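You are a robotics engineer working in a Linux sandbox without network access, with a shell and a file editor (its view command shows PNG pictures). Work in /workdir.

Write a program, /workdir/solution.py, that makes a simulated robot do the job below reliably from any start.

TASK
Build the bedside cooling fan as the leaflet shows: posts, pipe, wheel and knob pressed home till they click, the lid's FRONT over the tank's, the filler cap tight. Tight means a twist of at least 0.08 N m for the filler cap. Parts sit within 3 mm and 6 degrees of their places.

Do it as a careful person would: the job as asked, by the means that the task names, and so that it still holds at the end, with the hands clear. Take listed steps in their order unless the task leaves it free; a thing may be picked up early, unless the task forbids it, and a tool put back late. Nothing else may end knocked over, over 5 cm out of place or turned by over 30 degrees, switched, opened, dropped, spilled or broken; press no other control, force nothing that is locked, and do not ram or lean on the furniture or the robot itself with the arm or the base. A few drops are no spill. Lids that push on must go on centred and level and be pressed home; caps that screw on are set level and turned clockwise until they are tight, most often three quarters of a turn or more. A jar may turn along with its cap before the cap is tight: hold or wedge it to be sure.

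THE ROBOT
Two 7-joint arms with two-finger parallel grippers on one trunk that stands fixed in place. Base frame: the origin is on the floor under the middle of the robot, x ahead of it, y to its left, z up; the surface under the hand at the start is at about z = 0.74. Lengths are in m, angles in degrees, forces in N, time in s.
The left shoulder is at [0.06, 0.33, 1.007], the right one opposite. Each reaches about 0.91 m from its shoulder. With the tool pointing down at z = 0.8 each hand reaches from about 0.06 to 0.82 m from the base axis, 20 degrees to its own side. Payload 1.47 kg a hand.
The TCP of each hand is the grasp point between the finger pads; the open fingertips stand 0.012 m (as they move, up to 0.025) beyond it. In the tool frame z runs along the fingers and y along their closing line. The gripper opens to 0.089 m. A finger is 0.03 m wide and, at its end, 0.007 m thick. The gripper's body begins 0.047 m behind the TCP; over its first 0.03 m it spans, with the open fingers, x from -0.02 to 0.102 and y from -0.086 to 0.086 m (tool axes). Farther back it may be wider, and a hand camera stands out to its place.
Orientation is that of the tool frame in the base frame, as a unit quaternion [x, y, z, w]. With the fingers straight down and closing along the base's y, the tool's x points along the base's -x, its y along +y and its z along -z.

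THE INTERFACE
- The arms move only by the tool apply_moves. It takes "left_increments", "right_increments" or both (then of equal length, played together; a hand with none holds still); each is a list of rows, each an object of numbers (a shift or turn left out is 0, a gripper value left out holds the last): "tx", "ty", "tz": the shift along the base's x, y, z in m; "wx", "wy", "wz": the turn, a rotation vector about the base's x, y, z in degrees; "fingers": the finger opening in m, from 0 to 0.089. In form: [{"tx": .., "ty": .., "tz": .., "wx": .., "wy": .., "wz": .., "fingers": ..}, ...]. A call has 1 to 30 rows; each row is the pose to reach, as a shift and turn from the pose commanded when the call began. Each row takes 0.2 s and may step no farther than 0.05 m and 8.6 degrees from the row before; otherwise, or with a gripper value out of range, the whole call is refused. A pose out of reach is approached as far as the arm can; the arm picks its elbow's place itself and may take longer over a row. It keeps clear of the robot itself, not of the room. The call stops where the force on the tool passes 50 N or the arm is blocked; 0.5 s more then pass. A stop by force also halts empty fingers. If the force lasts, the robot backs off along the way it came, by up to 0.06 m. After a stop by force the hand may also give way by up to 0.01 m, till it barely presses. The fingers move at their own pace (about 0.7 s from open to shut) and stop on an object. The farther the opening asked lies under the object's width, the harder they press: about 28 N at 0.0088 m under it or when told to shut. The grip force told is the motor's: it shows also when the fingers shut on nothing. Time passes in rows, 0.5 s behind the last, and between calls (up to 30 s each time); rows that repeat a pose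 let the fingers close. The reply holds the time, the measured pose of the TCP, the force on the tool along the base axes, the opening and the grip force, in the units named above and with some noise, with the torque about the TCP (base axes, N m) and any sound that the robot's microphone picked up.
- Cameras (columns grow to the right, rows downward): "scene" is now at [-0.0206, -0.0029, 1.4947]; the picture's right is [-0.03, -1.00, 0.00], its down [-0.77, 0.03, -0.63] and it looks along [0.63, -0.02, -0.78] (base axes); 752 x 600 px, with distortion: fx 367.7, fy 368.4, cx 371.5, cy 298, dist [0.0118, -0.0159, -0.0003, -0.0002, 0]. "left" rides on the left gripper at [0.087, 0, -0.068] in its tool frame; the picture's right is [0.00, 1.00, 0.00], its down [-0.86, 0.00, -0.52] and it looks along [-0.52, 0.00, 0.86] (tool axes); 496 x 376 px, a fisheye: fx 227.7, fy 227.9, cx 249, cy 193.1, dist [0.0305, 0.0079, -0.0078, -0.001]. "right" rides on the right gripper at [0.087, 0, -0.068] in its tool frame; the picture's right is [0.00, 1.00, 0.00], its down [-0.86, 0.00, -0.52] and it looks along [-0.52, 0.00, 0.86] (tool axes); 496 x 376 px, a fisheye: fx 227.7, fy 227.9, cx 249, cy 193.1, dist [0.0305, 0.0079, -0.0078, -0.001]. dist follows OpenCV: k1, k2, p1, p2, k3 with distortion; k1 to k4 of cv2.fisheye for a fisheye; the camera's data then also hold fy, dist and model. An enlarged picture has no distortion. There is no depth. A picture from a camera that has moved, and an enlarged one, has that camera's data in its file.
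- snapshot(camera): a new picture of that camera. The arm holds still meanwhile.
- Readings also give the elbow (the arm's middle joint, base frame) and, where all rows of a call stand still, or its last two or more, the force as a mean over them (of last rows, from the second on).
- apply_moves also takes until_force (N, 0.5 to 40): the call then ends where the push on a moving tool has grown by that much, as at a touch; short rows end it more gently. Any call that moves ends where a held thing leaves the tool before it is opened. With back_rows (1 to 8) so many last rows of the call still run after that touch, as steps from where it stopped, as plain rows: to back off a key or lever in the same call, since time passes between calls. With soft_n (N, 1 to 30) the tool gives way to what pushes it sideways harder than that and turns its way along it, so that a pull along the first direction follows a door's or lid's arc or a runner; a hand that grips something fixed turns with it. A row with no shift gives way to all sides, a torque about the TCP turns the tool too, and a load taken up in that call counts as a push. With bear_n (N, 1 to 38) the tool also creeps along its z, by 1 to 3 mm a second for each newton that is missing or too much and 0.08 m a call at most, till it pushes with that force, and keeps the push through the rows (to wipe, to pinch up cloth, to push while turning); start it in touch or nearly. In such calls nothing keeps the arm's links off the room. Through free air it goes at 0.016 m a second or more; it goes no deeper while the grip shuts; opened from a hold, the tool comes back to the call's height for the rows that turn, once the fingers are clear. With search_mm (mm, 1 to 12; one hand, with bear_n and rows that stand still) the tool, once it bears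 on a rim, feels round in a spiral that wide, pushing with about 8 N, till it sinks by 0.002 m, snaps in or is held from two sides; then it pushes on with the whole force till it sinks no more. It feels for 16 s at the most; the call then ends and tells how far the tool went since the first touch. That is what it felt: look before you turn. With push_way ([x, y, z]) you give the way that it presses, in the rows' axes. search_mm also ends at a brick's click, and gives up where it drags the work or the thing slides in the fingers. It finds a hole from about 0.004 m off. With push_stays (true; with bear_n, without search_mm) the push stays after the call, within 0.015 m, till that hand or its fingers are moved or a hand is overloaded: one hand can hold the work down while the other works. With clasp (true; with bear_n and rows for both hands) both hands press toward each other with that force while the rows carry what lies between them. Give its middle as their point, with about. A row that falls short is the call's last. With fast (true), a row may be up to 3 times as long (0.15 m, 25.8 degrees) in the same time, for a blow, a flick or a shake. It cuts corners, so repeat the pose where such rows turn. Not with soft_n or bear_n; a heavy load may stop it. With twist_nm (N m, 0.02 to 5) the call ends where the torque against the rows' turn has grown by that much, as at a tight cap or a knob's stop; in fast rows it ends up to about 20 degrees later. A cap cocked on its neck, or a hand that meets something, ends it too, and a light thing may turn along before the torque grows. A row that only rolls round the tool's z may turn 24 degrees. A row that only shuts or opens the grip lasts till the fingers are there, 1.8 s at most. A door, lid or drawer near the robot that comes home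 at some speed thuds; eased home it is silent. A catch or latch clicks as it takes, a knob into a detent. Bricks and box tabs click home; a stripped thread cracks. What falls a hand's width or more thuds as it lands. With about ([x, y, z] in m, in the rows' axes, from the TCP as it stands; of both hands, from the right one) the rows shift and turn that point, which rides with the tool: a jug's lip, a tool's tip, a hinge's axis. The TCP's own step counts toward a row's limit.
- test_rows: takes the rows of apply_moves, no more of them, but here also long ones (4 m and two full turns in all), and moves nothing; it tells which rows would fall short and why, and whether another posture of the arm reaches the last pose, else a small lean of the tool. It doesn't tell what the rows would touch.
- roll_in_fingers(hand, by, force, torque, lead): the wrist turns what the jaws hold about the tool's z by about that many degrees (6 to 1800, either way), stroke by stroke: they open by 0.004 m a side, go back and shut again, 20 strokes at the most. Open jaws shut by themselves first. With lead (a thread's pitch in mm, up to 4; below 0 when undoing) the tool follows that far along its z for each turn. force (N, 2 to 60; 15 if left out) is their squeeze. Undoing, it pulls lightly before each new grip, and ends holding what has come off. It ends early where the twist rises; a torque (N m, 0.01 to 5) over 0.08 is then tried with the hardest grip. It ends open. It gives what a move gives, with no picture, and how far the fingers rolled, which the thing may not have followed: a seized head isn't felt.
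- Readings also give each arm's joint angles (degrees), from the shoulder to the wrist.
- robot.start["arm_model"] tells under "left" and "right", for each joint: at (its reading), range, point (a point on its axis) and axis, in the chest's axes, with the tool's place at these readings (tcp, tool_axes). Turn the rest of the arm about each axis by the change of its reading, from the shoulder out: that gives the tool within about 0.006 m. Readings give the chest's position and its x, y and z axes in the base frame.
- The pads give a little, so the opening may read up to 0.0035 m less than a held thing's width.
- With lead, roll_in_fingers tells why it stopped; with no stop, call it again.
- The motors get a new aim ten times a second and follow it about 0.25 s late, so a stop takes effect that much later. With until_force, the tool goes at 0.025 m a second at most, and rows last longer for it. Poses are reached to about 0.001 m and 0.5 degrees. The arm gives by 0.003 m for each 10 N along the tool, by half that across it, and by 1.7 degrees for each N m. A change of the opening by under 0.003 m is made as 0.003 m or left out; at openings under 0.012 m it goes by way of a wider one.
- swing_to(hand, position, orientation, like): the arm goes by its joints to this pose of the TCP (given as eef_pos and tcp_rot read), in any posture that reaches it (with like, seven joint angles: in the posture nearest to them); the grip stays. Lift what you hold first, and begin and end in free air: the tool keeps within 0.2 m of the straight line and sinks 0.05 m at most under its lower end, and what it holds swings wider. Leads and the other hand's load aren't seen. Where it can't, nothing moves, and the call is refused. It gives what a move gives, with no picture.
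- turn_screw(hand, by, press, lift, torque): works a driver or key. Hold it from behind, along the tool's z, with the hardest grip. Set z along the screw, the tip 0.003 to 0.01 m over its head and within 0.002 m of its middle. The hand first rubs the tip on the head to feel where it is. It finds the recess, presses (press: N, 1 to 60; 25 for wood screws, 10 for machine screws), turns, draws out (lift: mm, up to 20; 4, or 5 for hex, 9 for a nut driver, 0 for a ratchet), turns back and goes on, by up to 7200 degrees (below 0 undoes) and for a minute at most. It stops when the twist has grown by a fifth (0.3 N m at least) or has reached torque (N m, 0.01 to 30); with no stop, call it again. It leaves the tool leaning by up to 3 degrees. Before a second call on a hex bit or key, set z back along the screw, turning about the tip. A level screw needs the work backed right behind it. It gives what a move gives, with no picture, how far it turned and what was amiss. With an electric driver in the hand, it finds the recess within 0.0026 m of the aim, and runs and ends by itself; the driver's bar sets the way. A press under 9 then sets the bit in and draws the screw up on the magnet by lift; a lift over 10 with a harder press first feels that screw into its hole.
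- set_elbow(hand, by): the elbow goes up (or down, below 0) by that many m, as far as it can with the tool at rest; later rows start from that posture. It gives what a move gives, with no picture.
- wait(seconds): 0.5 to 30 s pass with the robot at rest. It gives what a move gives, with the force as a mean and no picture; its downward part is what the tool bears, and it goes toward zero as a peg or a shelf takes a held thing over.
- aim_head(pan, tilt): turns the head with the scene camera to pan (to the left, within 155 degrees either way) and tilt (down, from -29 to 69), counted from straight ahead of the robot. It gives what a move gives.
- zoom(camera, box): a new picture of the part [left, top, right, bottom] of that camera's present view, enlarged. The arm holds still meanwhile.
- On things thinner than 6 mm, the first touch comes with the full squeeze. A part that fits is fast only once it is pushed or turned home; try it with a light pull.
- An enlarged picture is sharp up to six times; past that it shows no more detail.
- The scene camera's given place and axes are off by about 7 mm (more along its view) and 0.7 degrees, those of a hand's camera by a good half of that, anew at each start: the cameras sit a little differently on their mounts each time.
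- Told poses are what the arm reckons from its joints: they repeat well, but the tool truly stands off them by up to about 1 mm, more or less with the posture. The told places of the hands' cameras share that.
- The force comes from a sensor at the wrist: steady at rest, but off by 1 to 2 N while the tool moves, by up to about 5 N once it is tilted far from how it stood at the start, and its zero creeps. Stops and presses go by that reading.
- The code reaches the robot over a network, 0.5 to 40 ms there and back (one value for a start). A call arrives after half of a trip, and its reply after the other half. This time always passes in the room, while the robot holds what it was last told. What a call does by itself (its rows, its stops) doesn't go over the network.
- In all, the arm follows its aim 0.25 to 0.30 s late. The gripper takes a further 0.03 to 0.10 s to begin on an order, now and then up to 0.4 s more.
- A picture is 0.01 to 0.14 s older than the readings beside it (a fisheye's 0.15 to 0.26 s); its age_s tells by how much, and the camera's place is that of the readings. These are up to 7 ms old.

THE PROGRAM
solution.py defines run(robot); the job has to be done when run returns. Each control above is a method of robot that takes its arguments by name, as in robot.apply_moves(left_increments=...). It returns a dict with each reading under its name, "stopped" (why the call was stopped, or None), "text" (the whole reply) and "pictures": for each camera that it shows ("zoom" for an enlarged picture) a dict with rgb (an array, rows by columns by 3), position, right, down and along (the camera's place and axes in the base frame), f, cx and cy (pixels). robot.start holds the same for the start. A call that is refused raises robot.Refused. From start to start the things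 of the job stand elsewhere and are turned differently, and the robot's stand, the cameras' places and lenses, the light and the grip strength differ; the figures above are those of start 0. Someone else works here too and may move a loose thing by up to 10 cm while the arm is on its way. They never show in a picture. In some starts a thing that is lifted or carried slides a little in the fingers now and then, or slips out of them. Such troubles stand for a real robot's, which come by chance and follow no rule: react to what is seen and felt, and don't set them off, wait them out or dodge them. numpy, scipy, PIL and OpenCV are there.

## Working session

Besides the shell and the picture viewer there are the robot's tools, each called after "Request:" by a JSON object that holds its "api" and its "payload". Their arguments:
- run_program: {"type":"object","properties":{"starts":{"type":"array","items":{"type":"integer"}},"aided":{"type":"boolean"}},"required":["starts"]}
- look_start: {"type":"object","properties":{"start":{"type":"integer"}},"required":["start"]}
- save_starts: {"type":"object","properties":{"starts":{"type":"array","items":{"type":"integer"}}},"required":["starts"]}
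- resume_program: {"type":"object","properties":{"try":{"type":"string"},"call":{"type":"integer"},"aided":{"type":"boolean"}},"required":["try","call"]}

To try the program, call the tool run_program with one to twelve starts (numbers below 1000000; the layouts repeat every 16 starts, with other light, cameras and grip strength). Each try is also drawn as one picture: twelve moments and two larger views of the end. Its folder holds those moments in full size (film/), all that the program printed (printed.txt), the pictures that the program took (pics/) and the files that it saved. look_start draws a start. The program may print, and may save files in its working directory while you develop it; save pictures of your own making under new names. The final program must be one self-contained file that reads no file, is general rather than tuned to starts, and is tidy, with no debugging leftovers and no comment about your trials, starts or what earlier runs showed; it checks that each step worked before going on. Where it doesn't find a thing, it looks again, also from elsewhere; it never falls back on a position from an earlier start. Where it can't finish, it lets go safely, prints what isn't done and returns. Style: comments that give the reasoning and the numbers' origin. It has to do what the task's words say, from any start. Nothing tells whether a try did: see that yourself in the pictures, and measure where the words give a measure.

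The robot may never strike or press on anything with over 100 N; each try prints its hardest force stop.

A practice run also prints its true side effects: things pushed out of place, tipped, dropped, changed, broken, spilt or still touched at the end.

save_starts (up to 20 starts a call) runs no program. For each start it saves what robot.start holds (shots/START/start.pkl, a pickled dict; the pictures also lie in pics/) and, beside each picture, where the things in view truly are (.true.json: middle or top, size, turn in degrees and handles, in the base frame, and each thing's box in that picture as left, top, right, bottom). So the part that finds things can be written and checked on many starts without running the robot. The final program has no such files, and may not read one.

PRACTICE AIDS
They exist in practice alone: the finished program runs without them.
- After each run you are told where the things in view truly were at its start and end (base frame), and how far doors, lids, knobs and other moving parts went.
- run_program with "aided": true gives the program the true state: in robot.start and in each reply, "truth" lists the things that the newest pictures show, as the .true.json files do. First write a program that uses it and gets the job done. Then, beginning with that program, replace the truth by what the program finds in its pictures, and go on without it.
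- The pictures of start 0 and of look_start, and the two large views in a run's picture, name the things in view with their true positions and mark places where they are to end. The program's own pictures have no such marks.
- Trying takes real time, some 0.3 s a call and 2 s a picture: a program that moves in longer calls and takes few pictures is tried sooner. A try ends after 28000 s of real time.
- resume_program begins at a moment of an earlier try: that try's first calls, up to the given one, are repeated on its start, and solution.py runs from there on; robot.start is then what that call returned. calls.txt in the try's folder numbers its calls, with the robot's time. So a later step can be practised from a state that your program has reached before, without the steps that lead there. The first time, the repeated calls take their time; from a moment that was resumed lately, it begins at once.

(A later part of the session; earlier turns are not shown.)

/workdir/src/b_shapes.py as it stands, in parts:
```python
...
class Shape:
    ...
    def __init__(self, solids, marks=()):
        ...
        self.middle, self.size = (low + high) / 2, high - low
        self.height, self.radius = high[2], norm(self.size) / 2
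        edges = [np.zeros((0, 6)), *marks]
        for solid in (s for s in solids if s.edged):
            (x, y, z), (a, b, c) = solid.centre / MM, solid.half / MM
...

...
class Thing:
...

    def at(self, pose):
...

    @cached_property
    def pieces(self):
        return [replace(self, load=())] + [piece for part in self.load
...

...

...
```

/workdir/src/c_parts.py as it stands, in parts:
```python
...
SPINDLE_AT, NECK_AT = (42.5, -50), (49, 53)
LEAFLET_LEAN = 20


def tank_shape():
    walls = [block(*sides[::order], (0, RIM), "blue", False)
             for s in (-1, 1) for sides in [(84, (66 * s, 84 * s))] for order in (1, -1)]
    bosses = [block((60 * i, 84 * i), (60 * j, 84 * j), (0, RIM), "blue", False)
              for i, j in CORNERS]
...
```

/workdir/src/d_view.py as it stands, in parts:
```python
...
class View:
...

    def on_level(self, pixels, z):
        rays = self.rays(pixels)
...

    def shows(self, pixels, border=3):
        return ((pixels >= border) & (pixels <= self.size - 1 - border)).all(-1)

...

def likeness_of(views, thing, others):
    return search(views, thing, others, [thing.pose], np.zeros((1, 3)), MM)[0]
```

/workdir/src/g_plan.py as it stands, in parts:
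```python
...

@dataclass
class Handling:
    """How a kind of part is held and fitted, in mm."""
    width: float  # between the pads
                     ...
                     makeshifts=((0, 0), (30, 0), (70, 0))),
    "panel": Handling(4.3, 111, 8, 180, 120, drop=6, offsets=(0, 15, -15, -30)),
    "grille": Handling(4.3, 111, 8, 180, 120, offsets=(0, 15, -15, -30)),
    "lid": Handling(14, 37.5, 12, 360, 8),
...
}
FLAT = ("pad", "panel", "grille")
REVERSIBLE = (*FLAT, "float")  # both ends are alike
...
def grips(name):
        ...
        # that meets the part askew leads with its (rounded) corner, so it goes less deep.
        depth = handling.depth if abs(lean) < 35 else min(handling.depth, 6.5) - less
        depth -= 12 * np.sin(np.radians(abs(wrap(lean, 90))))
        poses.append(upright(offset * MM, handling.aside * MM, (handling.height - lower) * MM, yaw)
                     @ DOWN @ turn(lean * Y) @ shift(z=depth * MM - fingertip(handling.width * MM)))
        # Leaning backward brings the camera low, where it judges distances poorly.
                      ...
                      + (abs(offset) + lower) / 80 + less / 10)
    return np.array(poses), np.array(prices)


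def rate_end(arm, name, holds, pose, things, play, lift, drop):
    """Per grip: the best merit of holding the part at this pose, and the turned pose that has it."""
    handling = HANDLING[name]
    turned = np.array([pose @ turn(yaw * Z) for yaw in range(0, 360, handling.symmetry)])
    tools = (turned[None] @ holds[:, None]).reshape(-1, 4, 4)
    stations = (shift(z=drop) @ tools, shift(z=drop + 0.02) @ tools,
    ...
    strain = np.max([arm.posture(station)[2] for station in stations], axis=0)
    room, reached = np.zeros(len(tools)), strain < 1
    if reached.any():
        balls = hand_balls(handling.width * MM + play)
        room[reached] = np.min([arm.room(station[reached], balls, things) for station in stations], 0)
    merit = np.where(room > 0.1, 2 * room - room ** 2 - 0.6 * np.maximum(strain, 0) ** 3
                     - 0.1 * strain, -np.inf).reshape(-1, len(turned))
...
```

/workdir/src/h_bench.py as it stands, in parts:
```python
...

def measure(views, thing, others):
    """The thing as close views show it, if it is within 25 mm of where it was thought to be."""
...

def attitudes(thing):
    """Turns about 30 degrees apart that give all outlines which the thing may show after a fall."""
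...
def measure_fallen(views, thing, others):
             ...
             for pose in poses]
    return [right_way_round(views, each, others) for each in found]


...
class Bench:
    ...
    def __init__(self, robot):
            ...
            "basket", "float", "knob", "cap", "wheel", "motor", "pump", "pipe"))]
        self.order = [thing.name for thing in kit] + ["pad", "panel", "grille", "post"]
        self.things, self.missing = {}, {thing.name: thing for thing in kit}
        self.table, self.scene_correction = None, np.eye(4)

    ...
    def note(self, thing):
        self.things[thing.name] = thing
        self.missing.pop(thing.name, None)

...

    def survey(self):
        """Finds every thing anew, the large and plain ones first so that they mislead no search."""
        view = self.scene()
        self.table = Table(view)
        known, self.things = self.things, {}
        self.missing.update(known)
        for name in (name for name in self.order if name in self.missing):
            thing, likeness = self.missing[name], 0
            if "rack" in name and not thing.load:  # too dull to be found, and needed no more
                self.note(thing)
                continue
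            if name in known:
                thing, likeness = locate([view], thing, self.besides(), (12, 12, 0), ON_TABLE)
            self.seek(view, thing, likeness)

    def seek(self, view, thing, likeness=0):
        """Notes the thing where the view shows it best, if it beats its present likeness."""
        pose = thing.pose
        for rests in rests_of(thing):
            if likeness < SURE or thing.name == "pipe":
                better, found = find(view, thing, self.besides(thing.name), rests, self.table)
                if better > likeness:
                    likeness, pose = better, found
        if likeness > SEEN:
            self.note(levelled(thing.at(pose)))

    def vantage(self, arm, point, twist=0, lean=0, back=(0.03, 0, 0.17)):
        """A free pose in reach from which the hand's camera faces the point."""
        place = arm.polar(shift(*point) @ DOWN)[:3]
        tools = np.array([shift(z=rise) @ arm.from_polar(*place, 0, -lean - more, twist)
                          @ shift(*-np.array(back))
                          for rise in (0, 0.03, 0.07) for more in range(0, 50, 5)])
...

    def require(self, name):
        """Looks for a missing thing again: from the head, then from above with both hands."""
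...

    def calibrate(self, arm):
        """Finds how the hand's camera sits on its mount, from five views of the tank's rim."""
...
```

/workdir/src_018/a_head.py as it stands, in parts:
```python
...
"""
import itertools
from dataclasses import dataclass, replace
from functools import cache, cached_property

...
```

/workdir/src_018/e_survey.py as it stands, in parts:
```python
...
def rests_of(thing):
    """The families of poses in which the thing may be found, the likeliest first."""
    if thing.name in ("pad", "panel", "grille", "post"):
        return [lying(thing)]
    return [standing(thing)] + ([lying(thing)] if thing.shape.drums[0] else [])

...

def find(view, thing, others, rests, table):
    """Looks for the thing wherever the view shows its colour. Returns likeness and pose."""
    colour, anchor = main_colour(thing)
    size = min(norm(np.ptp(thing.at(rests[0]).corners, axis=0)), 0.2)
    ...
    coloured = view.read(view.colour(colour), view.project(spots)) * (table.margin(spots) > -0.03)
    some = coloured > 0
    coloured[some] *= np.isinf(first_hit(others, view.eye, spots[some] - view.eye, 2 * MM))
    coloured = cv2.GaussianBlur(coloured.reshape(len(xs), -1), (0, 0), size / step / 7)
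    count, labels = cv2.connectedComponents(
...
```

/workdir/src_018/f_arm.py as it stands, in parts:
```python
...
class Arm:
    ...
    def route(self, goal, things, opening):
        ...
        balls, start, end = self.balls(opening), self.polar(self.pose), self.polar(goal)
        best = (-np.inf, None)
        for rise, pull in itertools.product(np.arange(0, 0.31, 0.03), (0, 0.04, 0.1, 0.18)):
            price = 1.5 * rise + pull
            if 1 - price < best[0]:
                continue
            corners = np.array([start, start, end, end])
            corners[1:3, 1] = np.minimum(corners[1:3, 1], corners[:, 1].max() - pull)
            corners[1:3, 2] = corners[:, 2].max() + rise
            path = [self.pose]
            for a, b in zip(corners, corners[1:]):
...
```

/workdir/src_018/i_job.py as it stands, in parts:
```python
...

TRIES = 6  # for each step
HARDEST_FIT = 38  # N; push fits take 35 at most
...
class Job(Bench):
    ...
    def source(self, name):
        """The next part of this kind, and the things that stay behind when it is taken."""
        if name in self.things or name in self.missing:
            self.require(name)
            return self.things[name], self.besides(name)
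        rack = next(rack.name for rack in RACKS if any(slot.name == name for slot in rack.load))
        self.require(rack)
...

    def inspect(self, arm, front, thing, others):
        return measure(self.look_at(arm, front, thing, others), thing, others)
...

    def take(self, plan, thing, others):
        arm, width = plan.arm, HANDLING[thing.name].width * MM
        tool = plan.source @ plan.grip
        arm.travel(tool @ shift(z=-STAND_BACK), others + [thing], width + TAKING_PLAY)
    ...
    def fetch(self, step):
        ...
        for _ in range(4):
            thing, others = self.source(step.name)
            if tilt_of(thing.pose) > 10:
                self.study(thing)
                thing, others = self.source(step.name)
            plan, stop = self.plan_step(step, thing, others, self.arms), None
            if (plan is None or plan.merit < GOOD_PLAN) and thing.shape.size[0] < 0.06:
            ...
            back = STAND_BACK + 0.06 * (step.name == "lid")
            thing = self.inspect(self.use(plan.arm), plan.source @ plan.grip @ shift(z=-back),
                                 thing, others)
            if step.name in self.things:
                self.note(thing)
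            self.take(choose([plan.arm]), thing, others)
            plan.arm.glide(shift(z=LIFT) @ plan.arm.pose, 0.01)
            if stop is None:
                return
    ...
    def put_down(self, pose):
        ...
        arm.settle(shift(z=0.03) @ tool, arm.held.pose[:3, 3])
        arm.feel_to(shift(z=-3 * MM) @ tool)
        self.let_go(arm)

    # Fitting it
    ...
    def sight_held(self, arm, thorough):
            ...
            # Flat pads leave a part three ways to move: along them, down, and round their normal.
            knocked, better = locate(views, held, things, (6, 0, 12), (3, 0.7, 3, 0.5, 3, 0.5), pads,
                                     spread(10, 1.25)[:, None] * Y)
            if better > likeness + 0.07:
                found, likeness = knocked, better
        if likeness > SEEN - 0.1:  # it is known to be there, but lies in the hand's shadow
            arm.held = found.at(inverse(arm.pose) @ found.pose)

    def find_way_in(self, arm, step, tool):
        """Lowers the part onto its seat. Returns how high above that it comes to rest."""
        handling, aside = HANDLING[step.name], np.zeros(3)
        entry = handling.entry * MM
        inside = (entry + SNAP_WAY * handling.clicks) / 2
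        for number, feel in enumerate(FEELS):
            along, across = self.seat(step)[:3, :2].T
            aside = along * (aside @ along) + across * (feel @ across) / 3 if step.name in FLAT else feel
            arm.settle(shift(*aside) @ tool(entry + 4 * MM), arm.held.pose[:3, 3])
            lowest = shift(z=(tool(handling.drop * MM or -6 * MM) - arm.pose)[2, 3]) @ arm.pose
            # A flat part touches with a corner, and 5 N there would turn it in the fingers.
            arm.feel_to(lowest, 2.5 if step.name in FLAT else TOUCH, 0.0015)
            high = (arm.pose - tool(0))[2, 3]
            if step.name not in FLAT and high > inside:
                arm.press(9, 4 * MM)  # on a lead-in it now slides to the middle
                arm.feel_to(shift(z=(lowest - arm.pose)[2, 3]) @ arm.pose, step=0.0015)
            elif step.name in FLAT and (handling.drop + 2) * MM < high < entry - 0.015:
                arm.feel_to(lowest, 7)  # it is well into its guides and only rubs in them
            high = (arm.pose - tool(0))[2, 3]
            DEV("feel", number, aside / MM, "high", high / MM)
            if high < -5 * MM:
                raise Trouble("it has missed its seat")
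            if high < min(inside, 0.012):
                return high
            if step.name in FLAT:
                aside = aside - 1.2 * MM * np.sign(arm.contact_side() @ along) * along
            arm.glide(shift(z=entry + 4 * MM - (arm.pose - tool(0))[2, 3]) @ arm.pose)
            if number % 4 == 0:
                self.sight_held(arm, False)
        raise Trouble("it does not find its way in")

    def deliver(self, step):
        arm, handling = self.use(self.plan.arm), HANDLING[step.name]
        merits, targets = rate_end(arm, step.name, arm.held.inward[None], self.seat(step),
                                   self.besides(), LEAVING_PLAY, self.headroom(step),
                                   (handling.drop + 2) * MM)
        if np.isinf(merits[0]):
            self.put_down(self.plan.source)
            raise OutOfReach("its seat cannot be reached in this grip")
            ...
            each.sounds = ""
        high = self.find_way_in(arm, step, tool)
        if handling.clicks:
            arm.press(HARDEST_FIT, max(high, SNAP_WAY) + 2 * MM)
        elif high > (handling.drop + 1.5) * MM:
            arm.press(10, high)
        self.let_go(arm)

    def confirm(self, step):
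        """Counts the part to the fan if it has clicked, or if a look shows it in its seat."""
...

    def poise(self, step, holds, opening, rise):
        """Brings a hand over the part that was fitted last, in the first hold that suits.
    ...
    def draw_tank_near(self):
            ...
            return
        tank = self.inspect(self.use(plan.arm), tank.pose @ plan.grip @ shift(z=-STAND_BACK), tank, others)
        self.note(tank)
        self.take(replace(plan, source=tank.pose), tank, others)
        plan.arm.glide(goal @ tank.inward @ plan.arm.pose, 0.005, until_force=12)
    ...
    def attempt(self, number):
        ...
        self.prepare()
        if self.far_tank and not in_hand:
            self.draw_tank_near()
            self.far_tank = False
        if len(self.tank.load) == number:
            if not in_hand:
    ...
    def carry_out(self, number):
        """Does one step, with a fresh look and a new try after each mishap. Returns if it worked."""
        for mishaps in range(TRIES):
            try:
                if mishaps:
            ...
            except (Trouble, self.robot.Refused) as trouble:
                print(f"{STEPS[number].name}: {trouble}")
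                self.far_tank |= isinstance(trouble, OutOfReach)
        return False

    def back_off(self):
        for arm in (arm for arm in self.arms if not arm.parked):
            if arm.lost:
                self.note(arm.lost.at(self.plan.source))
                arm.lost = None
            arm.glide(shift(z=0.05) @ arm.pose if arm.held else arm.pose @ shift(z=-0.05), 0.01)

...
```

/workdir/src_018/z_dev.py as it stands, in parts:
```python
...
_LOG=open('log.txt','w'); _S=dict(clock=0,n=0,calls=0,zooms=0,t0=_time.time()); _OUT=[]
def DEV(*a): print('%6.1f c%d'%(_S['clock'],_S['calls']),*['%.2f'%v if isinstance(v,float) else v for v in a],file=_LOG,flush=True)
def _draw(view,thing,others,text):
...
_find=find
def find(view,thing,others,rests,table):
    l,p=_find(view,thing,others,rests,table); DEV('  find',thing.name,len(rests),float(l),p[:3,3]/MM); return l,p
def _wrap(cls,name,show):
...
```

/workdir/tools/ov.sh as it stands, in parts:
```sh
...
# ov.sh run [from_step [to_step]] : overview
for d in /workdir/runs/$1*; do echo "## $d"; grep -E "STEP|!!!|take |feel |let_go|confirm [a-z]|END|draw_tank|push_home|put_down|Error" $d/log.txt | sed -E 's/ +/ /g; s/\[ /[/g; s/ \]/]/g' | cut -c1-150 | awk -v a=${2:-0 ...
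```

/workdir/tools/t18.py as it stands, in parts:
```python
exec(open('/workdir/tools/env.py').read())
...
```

```bash
cd /workdir && cat > /tmp/e.py <<'EOF'
import sys; sys.path.insert(0,'tools')
from sub import *
# ---- views
sub('d_view.py','''def likeness_of(views, thing, others):
    return search(views, thing, others, [thing.pose], np.zeros((1, 3)), MM)[0]
''','''def matches(views, thing, others):
    """How well the thing's edges and how well its colours match the views."""
    return np.mean([view.likeness(thing, others, np.zeros((1, 3)), MM)[:, 0] for view in views], 0)


def likeness_of(views, thing, others):
    return matches(views, thing, others).mean()
''')
between('d_view.py','    def on_level(','    def shows(','')
# ---- survey
sub('e_survey.py','''def find(view, thing, others, rests, table):
    """Looks for the thing wherever the view shows its colour. Returns likeness and pose."""
''','''def find(view, thing, others, rests, table, base=None):
    """Looks for the thing wherever the view shows its colour. Returns likeness and pose.

    With a base (one of the others), it is looked for only on top of that.
    """
''','''    some = coloured > 0
    coloured[some] *= np.isinf(first_hit(others, view.eye, spots[some] - view.eye, 2 * MM))
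''','''    if base:
        coloured *= (abs(carry(base.inward, spots)) < base.shape.size / 2)[:, :2].all(1)
    some = coloured > 0
    behind = first_hit(others, view.eye, spots[some] - view.eye, 2 * MM)
    coloured[some] *= behind > 1 if base else np.isinf(behind)
''','''    if thing.name in ("pad", "panel", "grille", "post"):
        return [lying(thing)]
''','''    if thing.name in RACKED:
        return [lying(thing)] + ([standing(thing)[:30]] if thing.name in FLAT else [])
''')
sub('c_parts.py','''LEAFLET_LEAN = 20
''','''LEAFLET_LEAN = 20

FLAT = ("pad", "panel", "grille")
RACKED = (*FLAT, "post")
REVERSIBLE = (*FLAT, "float")  # both ends are alike
OPEN_ENDS = {"basket": 1, "wheel": 1, "knob": -1, "cap": -1}  # hollow from the top (1) or the foot
''')
between('g_plan.py','FLAT = (','\n@dataclass\nclass Step','\n')
sub('b_shapes.py','''        self.height, self.radius = high[2], norm(self.size) / 2
''','''        self.height, self.radius = high[2], norm(self.size) / 2
        self.flip = shift(*self.middle) @ turn(180 * X) @ shift(*-self.middle)  # end for end
''','''    @cached_property
    def pieces(self):''','''    def flipped(self):
        return self.at(self.pose @ self.shape.flip)

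    @cached_property
    def pieces(self):''')
# ---- bench
between('h_bench.py','def measure(views','def attitudes(','''def measure(views, thing, others, reach=25):
    """The thing as close views show it, if it is within reach (mm) of where it was thought to be."""
    stands, height = tilt_of(thing.pose) < 7, thing.pose[2, 3] - TABLE
    if not stands:  # it may lie on a rack, and the models of those are rough
        others = [piece for piece in pieces_of(others) if "rack" not in piece.name]
    spins = yaws(0 if stands and thing.shape.drums[0] else 6, 3)
    found = locate(views, thing, others, (reach, reach, 0), ON_TABLE, spins=spins)[0]
    found = found.at(shift(z=(thing.pose - found.pose)[2, 3]) @ found.pose)
    if stands and thing.name in FLAT:  # a slot lets it lean, but only sideways
        found, likeness = locate(views, found, others, (4, 5, 0), (2, 2, 0.4, 2, 0.1, 1),
                                 found.pose @ shift(*thing.shape.middle), spread(3, 1)[:, None] * X)
    elif stands and height < 0.01 and thing.name != "pipe":  # the pipe may stand on its peg
        found, likeness = locate(views, found, others, (4, 4, 0), (2, 2, 0.3, 0.1, 0.1, 2))
    else:
        found, likeness = locate(views, found, others, (5, 5, 6), (2, 2, 2, 2, 2, 2),
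                                 spins=lattice(spread(2, 2), spread(2, 2)))
        found = rested(views, found, others)
    if likeness < SEEN:
        raise Trouble("it is not where it should be")
    return found


def rested(views, thing, others):
    """A drum that touches nothing but the table can only rest on an end or on its side."""
    if (not thing.shape.drums[0] or thing.name == "pipe"
            or gaps_to(others, thing.middle, thing.shape.radius) < 0):
        return thing
    tilt = tilt_of(thing.pose)
    sink = thing.middle[2] - TABLE - thing.shape.size[0 if 45 < tilt < 135 else 2] / 2
    thing = thing.at(moved(thing.pose, -sink * Z, wrap(tilt, 90) * unit(np.cross(thing.pose[:3, 2], Z)),
                           thing.middle))
    return locate(views, thing, others, (3, 3, 0), (2, 2, 0.3, 0.1, 0.1, 4))[0]


def right_way_round(views, thing, others):
    """Settles which end is which where the outline doesn't tell."""
    if thing.name not in OPEN_ENDS:
        return thing
    disc, votes = lattice(spread(1, 0.1), spread(1, 0.1)), 0
    disc = disc[norm(disc) < 1] * 0.4 * thing.shape.size[0]
    for view, end in itertools.product(views, (-1, 1)):
        points = carry(thing.pose, disc + (end > 0) * thing.shape.height * Z)
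        facing = angle_between(view.eye - points.mean(0), end * thing.pose[:3, 2]) < 78
        points = points[first_hit([*others, *view.in_front], view.eye, points - view.eye, MM) > 1]
        if facing and len(points) > 0.6 * len(disc):
            light = view.read(view.smooth(1.0).max(-1), view.project(points)) + 0.02
            # The light varies by a factor of 2 to 4 over an open end, and under 1.4 over a closed one.
            contrast = np.quantile(light, 0.95) / np.quantile(light, 0.05)
            votes += end * OPEN_ENDS[thing.name] * np.log(contrast / 1.7)
    return thing.flipped() if votes < 0 else thing


''')
sub('h_bench.py','''    return [right_way_round(views, each, others) for each in found]
''','''    found = max((right_way_round(views, rested(views, each, others), others) for each in found),
                key=lambda each: likeness_of(views, each, others))
    edges, colours = matches(views, found, others)
    DEV("studied", found.name, edges, colours, found.middle / MM, tilt_of(found.pose), views=views, thing=found, others=others)
    if edges < 0.5 or colours < 0.42:  # the wheel's gaps and the grille's let the table through
        raise Trouble("it is not where it should be")
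    return found
''',
'''        self.order = [thing.name for thing in kit] + ["pad", "panel", "grille", "post"]
''','''        self.order = [thing.name for thing in kit]
''',
'''        self.table, self.scene_correction =''','''        self.unsure = {}  # parts that may have fallen, each where it is likeliest to be
        self.table, self.scene_correction =''',
'''        self.things[thing.name] = thing
        self.missing.pop''','''        head_down = thing.name in REVERSIBLE and tilt_of(thing.pose) > 120
        self.things[thing.name] = thing.flipped() if head_down else thing
        self.missing.pop''')
between('h_bench.py','    def survey(self):','    def vantage(','''    def survey(self):
        """Finds the kit anew, the large and plain things first so that they mislead no search."""
        view = self.scene()
        self.table = Table(view)
        known = {name: self.things.pop(name) for name in self.order if name in self.things}
        self.missing.update(known)
        for name in (name for name in self.order if name in self.missing):
            thing = self.missing[name]
            if name not in known:
                self.seek(view, thing)
            elif "rack" in name and not thing.load:  # too dull to be found, and needed no more
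                self.note(thing)
            else:
                self.seek(view, *locate([view], thing, self.besides(), (12, 12, 0), ON_TABLE))
                if name in self.things and norm(self.things[name].corners - thing.corners).max() < 0.007:
                    self.note(thing)  # it has not moved, and a hand may have seen it more closely
                elif thing.shape.drums[0]:
                    self.unsure.setdefault(name, thing)

    def seek(self, view, thing, likeness=0):
        """Notes the thing where the view shows it best, if that is clearly better than where it is."""
        pose, to_beat = thing.pose, likeness + 0.05
        for rests in rests_of(thing):
            if likeness < SURE or thing.name == "pipe":
                better, found = find(view, thing, self.besides(thing.name), rests, self.table)
                if better > to_beat:
                    likeness, to_beat, pose = better, better, found
        if likeness > SEEN:
            self.note(levelled(thing.at(pose)))

''')
between('h_bench.py','    def require(self','    def calibrate(','''    def overviews(self, start):
        """Pictures of the whole table from above with the hands, beginning near this point."""
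        spots = np.vstack([start, lattice((0.55, 0.75), (0.1, 0.4, -0.1, -0.4))])
        spots[:, 2] = TABLE
        for spot in spots[np.argsort(norm(spots - spots[0]))]:
            with suppress(Trouble):
                arm = self.use(self.arms[int(spot[1] < 0)])
                arm.travel(self.vantage(arm, spot, 0, 15, (-0.05, 0, 0.3)), self.besides(), 0.089)
                yield arm.look(spot + lattice((-0.2, 0.2), (-0.22, 0.22)))

    def require(self, name):
        """Looks for a missing thing again: from the head, then from above with both hands."""
        if name in self.missing:
            self.survey()
        views = self.overviews((0.6, 0, TABLE))
        while name in self.missing:
            view = next(views, None)
            if view is None:
                raise Trouble(f"the {name} is nowhere to be seen")
            self.seek(view, self.missing[name])

    def study(self, thing):
        """Looks at a part from three sides: the head cannot tell how it lies, or on what."""
        arm, views = self.use(self.arms[int(thing.middle[1] < 0)]), []
        size = thing.shape.radius
        for twist in (-90, 0, 90):
            stand = self.vantage(arm, thing.middle, twist, back=(0, 0, 0.08 + size))
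            arm.travel(stand, self.besides() + [thing], 0.089)
            views.append(arm.look(thing.middle + lattice((-1, 1), (-1, 1)) * (size + 0.02)))
        for other in self.besides(thing.name):
            if gaps_to([other], thing.middle, size) < 0.01 and other.shape.radius > 0.1:
                other, likeness = locate(views, other, [thing], (12, 12, 0), (4, 4, 0.3, 0.1, 0.1, 0.7))
                if likeness > SEEN and other.name != "tank":
                    self.note(levelled(other))
        others = [piece for piece in pieces_of(self.besides(thing.name))
                  if "rack" not in piece.name or thing.name != "pipe"]
        self.note(measure_fallen(views, thing, others))

    def leads(self, name):
        """Where a part may be: as last seen, where it fell, on the table, on the lid or in the tank."""
        thing = self.unsure[name]
        yield self.things.get(name, thing)
        yield thing
        bases = [(None, 0)] + [(piece, piece.pose[2, 3] - TABLE + level * MM)
                               for piece in pieces_of(self.besides(name))
                               for level in {"lid": (12,), "tank": (8, RIM)}.get(piece.name, ())]
        bases.append((self.tank, self.tank.corners[:, 2].max() - TABLE))
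        for view in itertools.chain([self.scene()], self.overviews(thing.middle)):
            others = self.besides(name)
            found = [find(view, thing, others, [shift(z=level) @ rest for rest in rests], self.table, base)
                     for base, level in bases for rests in rests_of(thing)]
            found = [thing.at(pose) for likeness, pose in found if likeness > SEEN - 0.1]
            # On a base of its own colour only its edges tell.
            yield from sorted(found, key=lambda each: -matches([view], each, others)[0])[:3]

    def recover(self, name):
        """Follows the leads to a part that has fallen or is missing, till a close look shows it."""
        tried = []
        for lead in self.leads(name):
            if self.table.margin(lead.middle) > -0.05 and all(norm(lead.middle - spot) > 0.02 for spot in tried):
                tried.append(lead.middle)
                with suppress(Trouble):
                    self.study(lead)
                    del self.unsure[name]
                    return
        raise Trouble("it is nowhere to be seen")

''')
sub('a_head.py','''import itertools
''','''import itertools
from contextlib import suppress
''')
# ---- grips
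sub('g_plan.py','''"panel": Handling(4.3, 111, 8, 180, 120, drop=6,''','''"panel": Handling(4.3, 105, 8, 180, 120, drop=12,''',
'''"grille": Handling(4.3, 111, 8, 180, 120, ''','''"grille": Handling(4.3, 105, 8, 180, 120, drop=4, ''',
'''        depth = handling.depth if abs(lean) < 35 else min(handling.depth, 6.5) - less
''','''        depth = handling.depth
        if abs(lean) > 35:
            depth = np.clip(min(handling.height, handling.width / 2) - 2.5, 6.5, 10) - less
''',
'''    return np.array(poses), np.array(prices)
''','''    shape = SHAPES[name]
    if name in OPEN_ENDS:  # it may stand on its head
        poses, prices = poses + [shape.flip @ pose for pose in poses], 2 * prices
    if shape.drums[0] and name != "pipe":  # by its ends, if it has rolled against something
        for side in (90, -90):
            poses.append(shift(*shape.middle) @ turn(side * X) @ shift(z=0.006 - fingertip(shape.height)))
            prices.append(0.6)
    return np.array(poses), np.array(prices)


def span(name, hold):
    """The part's width between the pads in this grip."""
    return SHAPES[name].height if abs(hold[2, 1]) > 0.7 else HANDLING[name].width * MM
''',
'''    handling = HANDLING[name]
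    turned = np.array([pose @ turn(yaw * Z) for yaw in range(0, 360, handling.symmetry)])
''','''    ways_round = [pose] + [pose @ SHAPES[name].flip] * bool(name in REVERSIBLE and tilt_of(pose) > 30)
    turned = np.array([way @ turn(yaw * Z) for way in ways_round
                       for yaw in range(0, 360, HANDLING[name].symmetry)])
''',
'''    room, reached = np.zeros(len(tools)), strain < 1
    if reached.any():
        balls = hand_balls(handling.width * MM + play)
        room[reached] = np.min([arm.room(station[reached], balls, things) for station in stations], 0)
''','''    room, widths = np.zeros(len(tools)), np.repeat([span(name, hold) for hold in holds], len(turned))
    for width in set(widths[strain < 1]):
        these, balls = (widths == width) & (strain < 1), hand_balls(width + play)
        room[these] = np.min([arm.room(station[these], balls, things) for station in stations], 0)
''')
# ---- low carry
sub('f_arm.py','''        best = (-np.inf, None)
        for rise, pull in itertools.product(np.arange(0, 0.31, 0.03), (0, 0.04, 0.1, 0.18)):
            price = 1.5 * rise + pull
''','''        # A part from the table is kept low till it is near its goal, so that it cannot fall far.
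        # One from a rack has its neighbours to clear first.
        far = norm((goal - self.pose)[:2, 3])
        lows = [1 - 0.2 / far] if self.held and self.held.name not in RACKED and far > 0.2 else []
        best = (-np.inf, None)
        for low, rise, pull in itertools.product(lows + [0], np.arange(0, 0.31, 0.03), (0, 0.04, 0.1, 0.18)):
            price = 1.5 * rise + pull - 0.1 * low
''','''            corners = np.array([start, start, end, end])
            corners[1:3, 1] = np.minimum(corners[1:3, 1], corners[:, 1].max() - pull)
            corners[1:3, 2] = corners[:, 2].max() + rise
''','''            corners = np.array([start, start, start, end, end])
            corners[1:3, :2] += low * (end - start)[:2]
            corners[2:4, 1] = np.minimum(corners[2:4, 1], corners[:, 1].max() - pull)
            corners[2:4, 2] = corners[:, 2].max() + rise
''')
# ---- job
sub('i_job.py','TRIES = 6','TRIES = 10',
'''        if name in self.things or name in self.missing:
            self.require(name)
            return self.things[name], self.besides(name)
''','''        if name in self.things:
            return self.things[name], self.besides(name)
''',
'''        arm, width = plan.arm, HANDLING[thing.name].width * MM
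''','''        arm, width = plan.arm, span(thing.name, plan.grip)
''')
between('i_job.py','    def inspect(self','    def take(self','''    def inspect(self, arm, front, name):
        """Measures the next part of this kind from this pose. Returns what source does."""
        thing, others = self.source(name)
        views = self.look_at(arm, front, thing, others)
        if name in self.things:
            self.note(measure(views, thing, others, 12 if name in RACKED else 25))
            return self.source(name)
        # The parts in a rack look alike, so the rack as a whole tells which is which.
        rack = locate(views, self.things[others[-1].name], others[:-1], (28, 28, 0), ON_TABLE,
                      spins=yaws(6, 3))[0]
        self.note(levelled(rack))
        thing, others = self.source(name)
        return measure(views, thing, others, 14), others

''')
sub('i_job.py','''            thing, others = self.source(step.name)
            if tilt_of(thing.pose) > 10:
                self.study(thing)
                thing, others = self.source(step.name)
''','''            thing, others = self.source(step.name)
''',
'''            thing = self.inspect(self.use(plan.arm), plan.source @ plan.grip @ shift(z=-back),
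                                 thing, others)
            if step.name in self.things:
                self.note(thing)
            self.take(choose([plan.arm]), thing, others)
            plan.arm.glide(shift(z=LIFT) @ plan.arm.pose, 0.01)
''','''            thing, others = self.inspect(self.use(plan.arm), plan.source @ plan.grip @ shift(z=-back),
                                         step.name)
            self.take(choose([plan.arm]), thing, others)
            in_guides = norm((thing.pose - self.seat(step))[:2, 3]) < 0.005
            plan.arm.glide(shift(z=LIFT + in_guides * HANDLING[step.name].entry * MM) @ plan.arm.pose, 0.01)
''',
'''        arm.feel_to(shift(z=-3 * MM) @ tool)
        self.let_go(arm)
''','''        if arm.feel_to(shift(z=-0.01) @ tool) > 0.027:  # it may have slid down by up to 15 mm
            raise Trouble("it met something on its way down")
        self.let_go(arm)
''',
'''            knocked, better = locate(views, held, things, (6, 0, 12), (3, 0.7, 3, 0.5, 3, 0.5), pads,
                                     spread(10, 1.25)[:, None] * Y)
            if better > likeness + 0.07:
                found, likeness = knocked, better
''','''            # With so much freedom some fit is always found, so it has to be much the better one.
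            askew = locate(views, held, things, (6, 0, 12), (3, 0.7, 3, 0.5, 3, 0.5), pads,
                           spread(5, 1.25)[:, None] * Y)
            if matches(views, askew[0], things)[0] > matches(views, found, things)[0] + 0.13:
                found, likeness = askew
''',
'''        tank = self.inspect(self.use(plan.arm), tank.pose @ plan.grip @ shift(z=-STAND_BACK), tank, others)
        self.note(tank)
''','''        tank, others = self.inspect(self.use(plan.arm), tank.pose @ plan.grip @ shift(z=-STAND_BACK), "tank")
''')
between('i_job.py','    def find_way_in(','    def deliver(','''    def find_way_in(self, arm, step, tool):
        """Lowers the part into its seat. Returns how high over that it rests, or None if it won't go."""
        handling, flat, aside = HANDLING[step.name], step.name in FLAT, np.zeros(3)
        entry = handling.entry * MM
        inside = (entry + SNAP_WAY * handling.clicks) / 2
        along, across = self.seat(step)[:3, :2].T

        def high():
            return (arm.pose - tool(0))[2, 3]

        def lower(force):
            arm.feel_to(shift(z=(handling.drop * MM or -6 * MM) - high()) @ arm.pose, force, 0.0015)

        for number, feel in enumerate(FEELS):
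            aside = along * (aside @ along) + across * (feel @ across) / 3 if flat else feel
            if norm(aside) > 4.5 * MM:
                break
            arm.settle(shift(*aside) @ tool(entry + 4 * MM), arm.held.pose[:3, 3])
            # A flat part touches with a corner, and 5 N there would turn it in the fingers.
            lower(2.5 if flat else TOUCH)
            if not flat and high() > inside:
                arm.press(9, 4 * MM)  # on a lead-in it now slides to the middle
                lower(TOUCH)
            elif flat and (handling.drop + 2) * MM < high() < max(inside, entry - 0.035):
                lower(7)  # it is well into its guides and only rubs in them
            DEV("feel", number, aside / MM, "high", high() / MM)
            if high() < -5 * MM:  # it has passed its seat by
                break
            if high() < (inside if flat else min(inside, 0.012)):
                return high()
            if flat:
                aside = aside - 1.2 * MM * np.sign(arm.contact_side() @ along) * along
            arm.glide(shift(z=entry + 4 * MM - high()) @ arm.pose)
            if number % 4 == 0:
                self.sight_held(arm, False)
        return None

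''')
sub('i_job.py','''        high = self.find_way_in(arm, step, tool)
''','''        high = self.find_way_in(arm, step, tool)
        if high is None:  # it is not held as thought: a fresh look and a fresh grip put that right
            arm.glide(shift(z=(tool(self.headroom(step)) - arm.pose)[2, 3]) @ arm.pose)
            self.put_down(self.plan.source)
            raise Trouble("it does not find its way in")
''')
between('i_job.py','    def confirm(self','    def poise(','''    def seated(self, step):
        """The step's part as it would be in its seat, turned as little as its symmetry allows."""
        thing = self.things[step.name]
        yaw = yaw_of(inverse(self.seat(step)) @ thing.pose)
        return thing.at(self.seat(step) @ turn((yaw - wrap(yaw, HANDLING[step.name].symmetry)) * Z))

    def sits_right(self, step, felt=np.inf):
        """If the part was seen in its seat. Touch, if it is lower, tells the height better."""
        found, seated = self.things[step.name], self.seated(step)
        off, snap = found.middle - seated.middle, SNAP_WAY * HANDLING[step.name].clicks
        DEV("confirm", step.name, off @ seated.pose[:3, :3] / MM, turn_between(seated.pose, found.pose) @ seated.pose[:3, :3])
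        return tilt_of(found.pose) < 5 and max(norm(off[:2]), min(off[2], felt) - snap) < 3.5 * MM

    def count_in(self, step):
        seated = self.seated(step)
        del self.things[step.name]
        self.note(replace(self.tank, load=(*self.tank.load, seated.at(self.tank.inward @ seated.pose))))

    def confirm(self, step):
        """Counts the part to the fan if it has clicked, or if a look shows it in its seat."""
        arm, others, seated = self.plan.arm, self.besides(step.name), self.seated(step)
        if not arm.clicked:
            felt = (self.things[step.name].pose - seated.pose)[2, 3]
            back = 0.025 + 0.06 * (step.name == "lid")
            views = self.look_at(arm, arm.pose @ shift(z=-back), seated, others)
            found, likeness = measure_seated(views, seated, others)
            self.note(found)
            if likeness < SEEN - 0.05 or not self.sits_right(step, felt):
                raise Trouble("it does not sit right")
        self.count_in(step)

''')
sub('i_job.py','''        if self.far_tank and not in_hand:
            self.draw_tank_near()
            self.far_tank = False
''','''        if step.name in self.missing or step.name == "pipe" and len(self.tank.load) == number and not in_hand:
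            self.unsure.setdefault(step.name, {**self.missing, **self.things}[step.name])
        if step.name in self.unsure:
            self.recover(step.name)
            if self.sits_right(step):
                self.count_in(step)
        if self.far_tank and not in_hand:
            self.far_tank = False
            self.draw_tank_near()
''',
'''                self.far_tank |= isinstance(trouble, OutOfReach)
''','''                self.far_tank |= isinstance(trouble, OutOfReach)
                if name in self.things:
                    self.unsure.setdefault(name, self.things[name])
''',
'''        for mishaps in range(TRIES):
''','''        name = STEPS[number].name
        for arm in self.arms:
            arm.sounds = ""
        for mishaps in range(TRIES):
''','''print(f"{STEPS[number].name}: {trouble}")''','''print(f"{name}: {trouble}")''',
'''                self.note(arm.lost.at(self.plan.source))
                arm.lost = None
''','''                thing, arm.lost = self.landing(arm.lost), None
                self.missing[thing.name] = self.unsure[thing.name] = thing
''',
'''    def back_off(self):''','''    def landing(self, thing):
        """Where a part that has slipped out comes down if it falls straight."""
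        for pose in (self.plan.source, self.plan.target):
            if norm((pose - thing.pose)[:2, 3]) < 0.01:
                return thing.at(pose)
        fall = min(first_hit(self.besides(), thing.pose[:3, 3], -Z[None])[0], thing.pose[2, 3] - TABLE)
        return thing.at(shift(z=-fall) @ thing.pose)

    def back_off(self):''')
sub('z_dev.py','''def DEV(*a): print(''','''def DEV(*a,views=None,thing=None,others=None):
    if views:
        _S['n']+=1; a=('#%d'%_S['n'],*a); cv2.imwrite('v%03d_%s_study.jpg'%(_S['n'],thing.name),np.hstack([_draw(v,thing,others,str(_S['n']))[:490] for v in views]),[1,85])
        _pickle.dump(dict(n=_S['n'],call=_S['calls'],views=[_venc(v) for v in views],thing=_enc(thing),others=[_enc(o) for o in others],args=None,result=thing.pose,L=0),_FITS); _FITS.flush()
    print(''',
'''def find(view,thing,others,rests,table):
    l,p=_find(view,thing,others,rests,table)''','''def find(view,thing,others,rests,table,base=None):
    l,p=_find(view,thing,others,rests,table,base)''')
EOF
python3 /tmp/e.py && sed -i 's/^def DEV(\*a):/def DEV(*a,**k):/' tools/env.py && sed -i 's/confirm \[a-z\]/confirm [a-z]|studied|stopover/' tools/ov.sh && ./build.sh dev
cat > tools/t20.py <<'EOF'
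# whole-rack fit from perturbed priors
exec(open('/workdir/tools/env.py').read())
from multiprocessing import Pool
cv2.setNumThreads(1)
def one(run):
    F=load_fits(run); rng=np.random.default_rng(1); out=[]
    for e,n in zip(F,F[1:]):
        if e['thing'][0] in RACKED and e['args'][0]==(25,25,0) and 'rack' in e['others'][-1][0] and rng.random()<0.5:
            views=[load_view(run,v) for v in e['views']]; th=dec(e['thing']); O=[dec(o) for o in e['others']]; rest=O[-1]
            slot=th.at(rest.inward@th.pose); rack=replace(rest,load=(slot,*rest.load)); ref=th.at(n['result'])
            rack=rack.at(moved(rack.pose,(*rng.uniform(-.01,.01,2),0)))
            r,L=locate(views,rack,O[:-1],(28,28,0),ON_TABLE,spins=yaws(6,3)); r=levelled(r); t=slot.at(r.pose@slot.pose)
            d=(t.middle-ref.middle)@ref.pose[:3,:3]/MM
            try: f=measure(views,t,O[:-1]+[replace(r,load=rest.load)],14); err=norm(f.middle-ref.middle)/MM
            except Trouble: err=99
            out.append('%s(%.0f,%.0f)%.1f'%(th.name[:3],d[0],d[1],err)+('#%d'%e['n'] if err>1.5 else ''))
    return run+' '+' '.join(out)
with Pool(2) as p: print('\n'.join(p.map(one,['018_start%d'%s for s in(48,49,51,55,57,60,62,78)]+['017_start%d'%s for s in(21,38,40,42)],1)))
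EOF
export OMP_NUM_THREADS=1 OPENBLAS_NUM_THREADS=1; time python3 tools/t20.py
```

```text
2147 solution.py
018_start48 pad(-0,-1)0.0 pos(-0,-0)0.0 pos(0,-0)0.0 pos(0,-0)0.0 pan(0,2)0.1 pan(-0,7)0.0 pan(0,2)0.0
018_start49 pad(0,-0)0.0 pos(-0,-0)0.0 pos(0,-0)0.0 pos(0,0)0.0 pan(0,2)0.1 pan(-0,7)0.0 pan(-0,2)0.1
018_start51 pad(0,0)0.0 pos(0,0)0.0 pos(0,0)0.0 pos(0,0)0.0 pan(0,1)1.1 pan(0,6)0.1 pan(-0,6)0.1 pan(-0,5)2.1#225 gri(0,4)0.1
018_start55 pad(-0,0)0.0 pos(0,0)0.0 pos(0,0)0.0 pos(0,0)0.0 pan(1,2)0.0 pan(0,3)0.0 pan(3,4)0.0
018_start57 pad(-0,-0)0.0 pos(0,-0)0.0 pos(0,-0)0.0 pos(0,0)0.0 pan(0,-0)0.0 pan(-0,0)0.0 pan(1,-0)0.1 pan(-36,-1)99.0#235
018_start60 pad(0,-0)0.1 pos(-0,0)0.0 pos(0,0)0.0 pos(0,0)0.0 pan(0,2)0.0 pan(0,6)0.0 pan(0,2)0.0
018_start62 pad(-0,0)0.1 pos(0,0)0.0 pos(0,-0)0.0 pos(0,-0)0.0 pan(-0,2)0.0 pan(-2,0)0.0 pan(0,-2)0.0
018_start78 pad(0,0)0.0 pos(-0,0)0.0 pos(-0,0)0.0 pos(-0,0)0.0 pan(-0,2)0.0 pan(0,7)0.0 pan(-0,2)0.0
017_start21 pad(0,-0)0.0 pos(0,-0)0.0 pos(0,-0)0.0 pos(0,0)0.0 pan(-0,0)0.1 pan(-1,7)0.2 pan(-0,2)0.0
017_start38 pad(0,0)0.0 pos(-0,-2)0.0 pos(0,0)0.0 pos(-0,0)0.0 pan(0,3)0.0 pan(0,7)0.0 pan(-0,1)0.0
017_start40 pad(-0,-1)0.0 pos(-0,-0)0.0 pos(0,-0)0.0 pos(0,-0)0.0 pan(0,2)0.0 pan(-0,7)0.0 pan(-0,2)0.0
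017_start42 pad(0,0)0.0 pos(-0,-0)0.0 pos(0,-0)0.0 pos(0,-0)0.0 pan(-0,2)0.1 pan(-0,4)0.0 pan(-0,2)0.1
real	0m29.794s
user	0m57.247s
sys	0m0.846s
```

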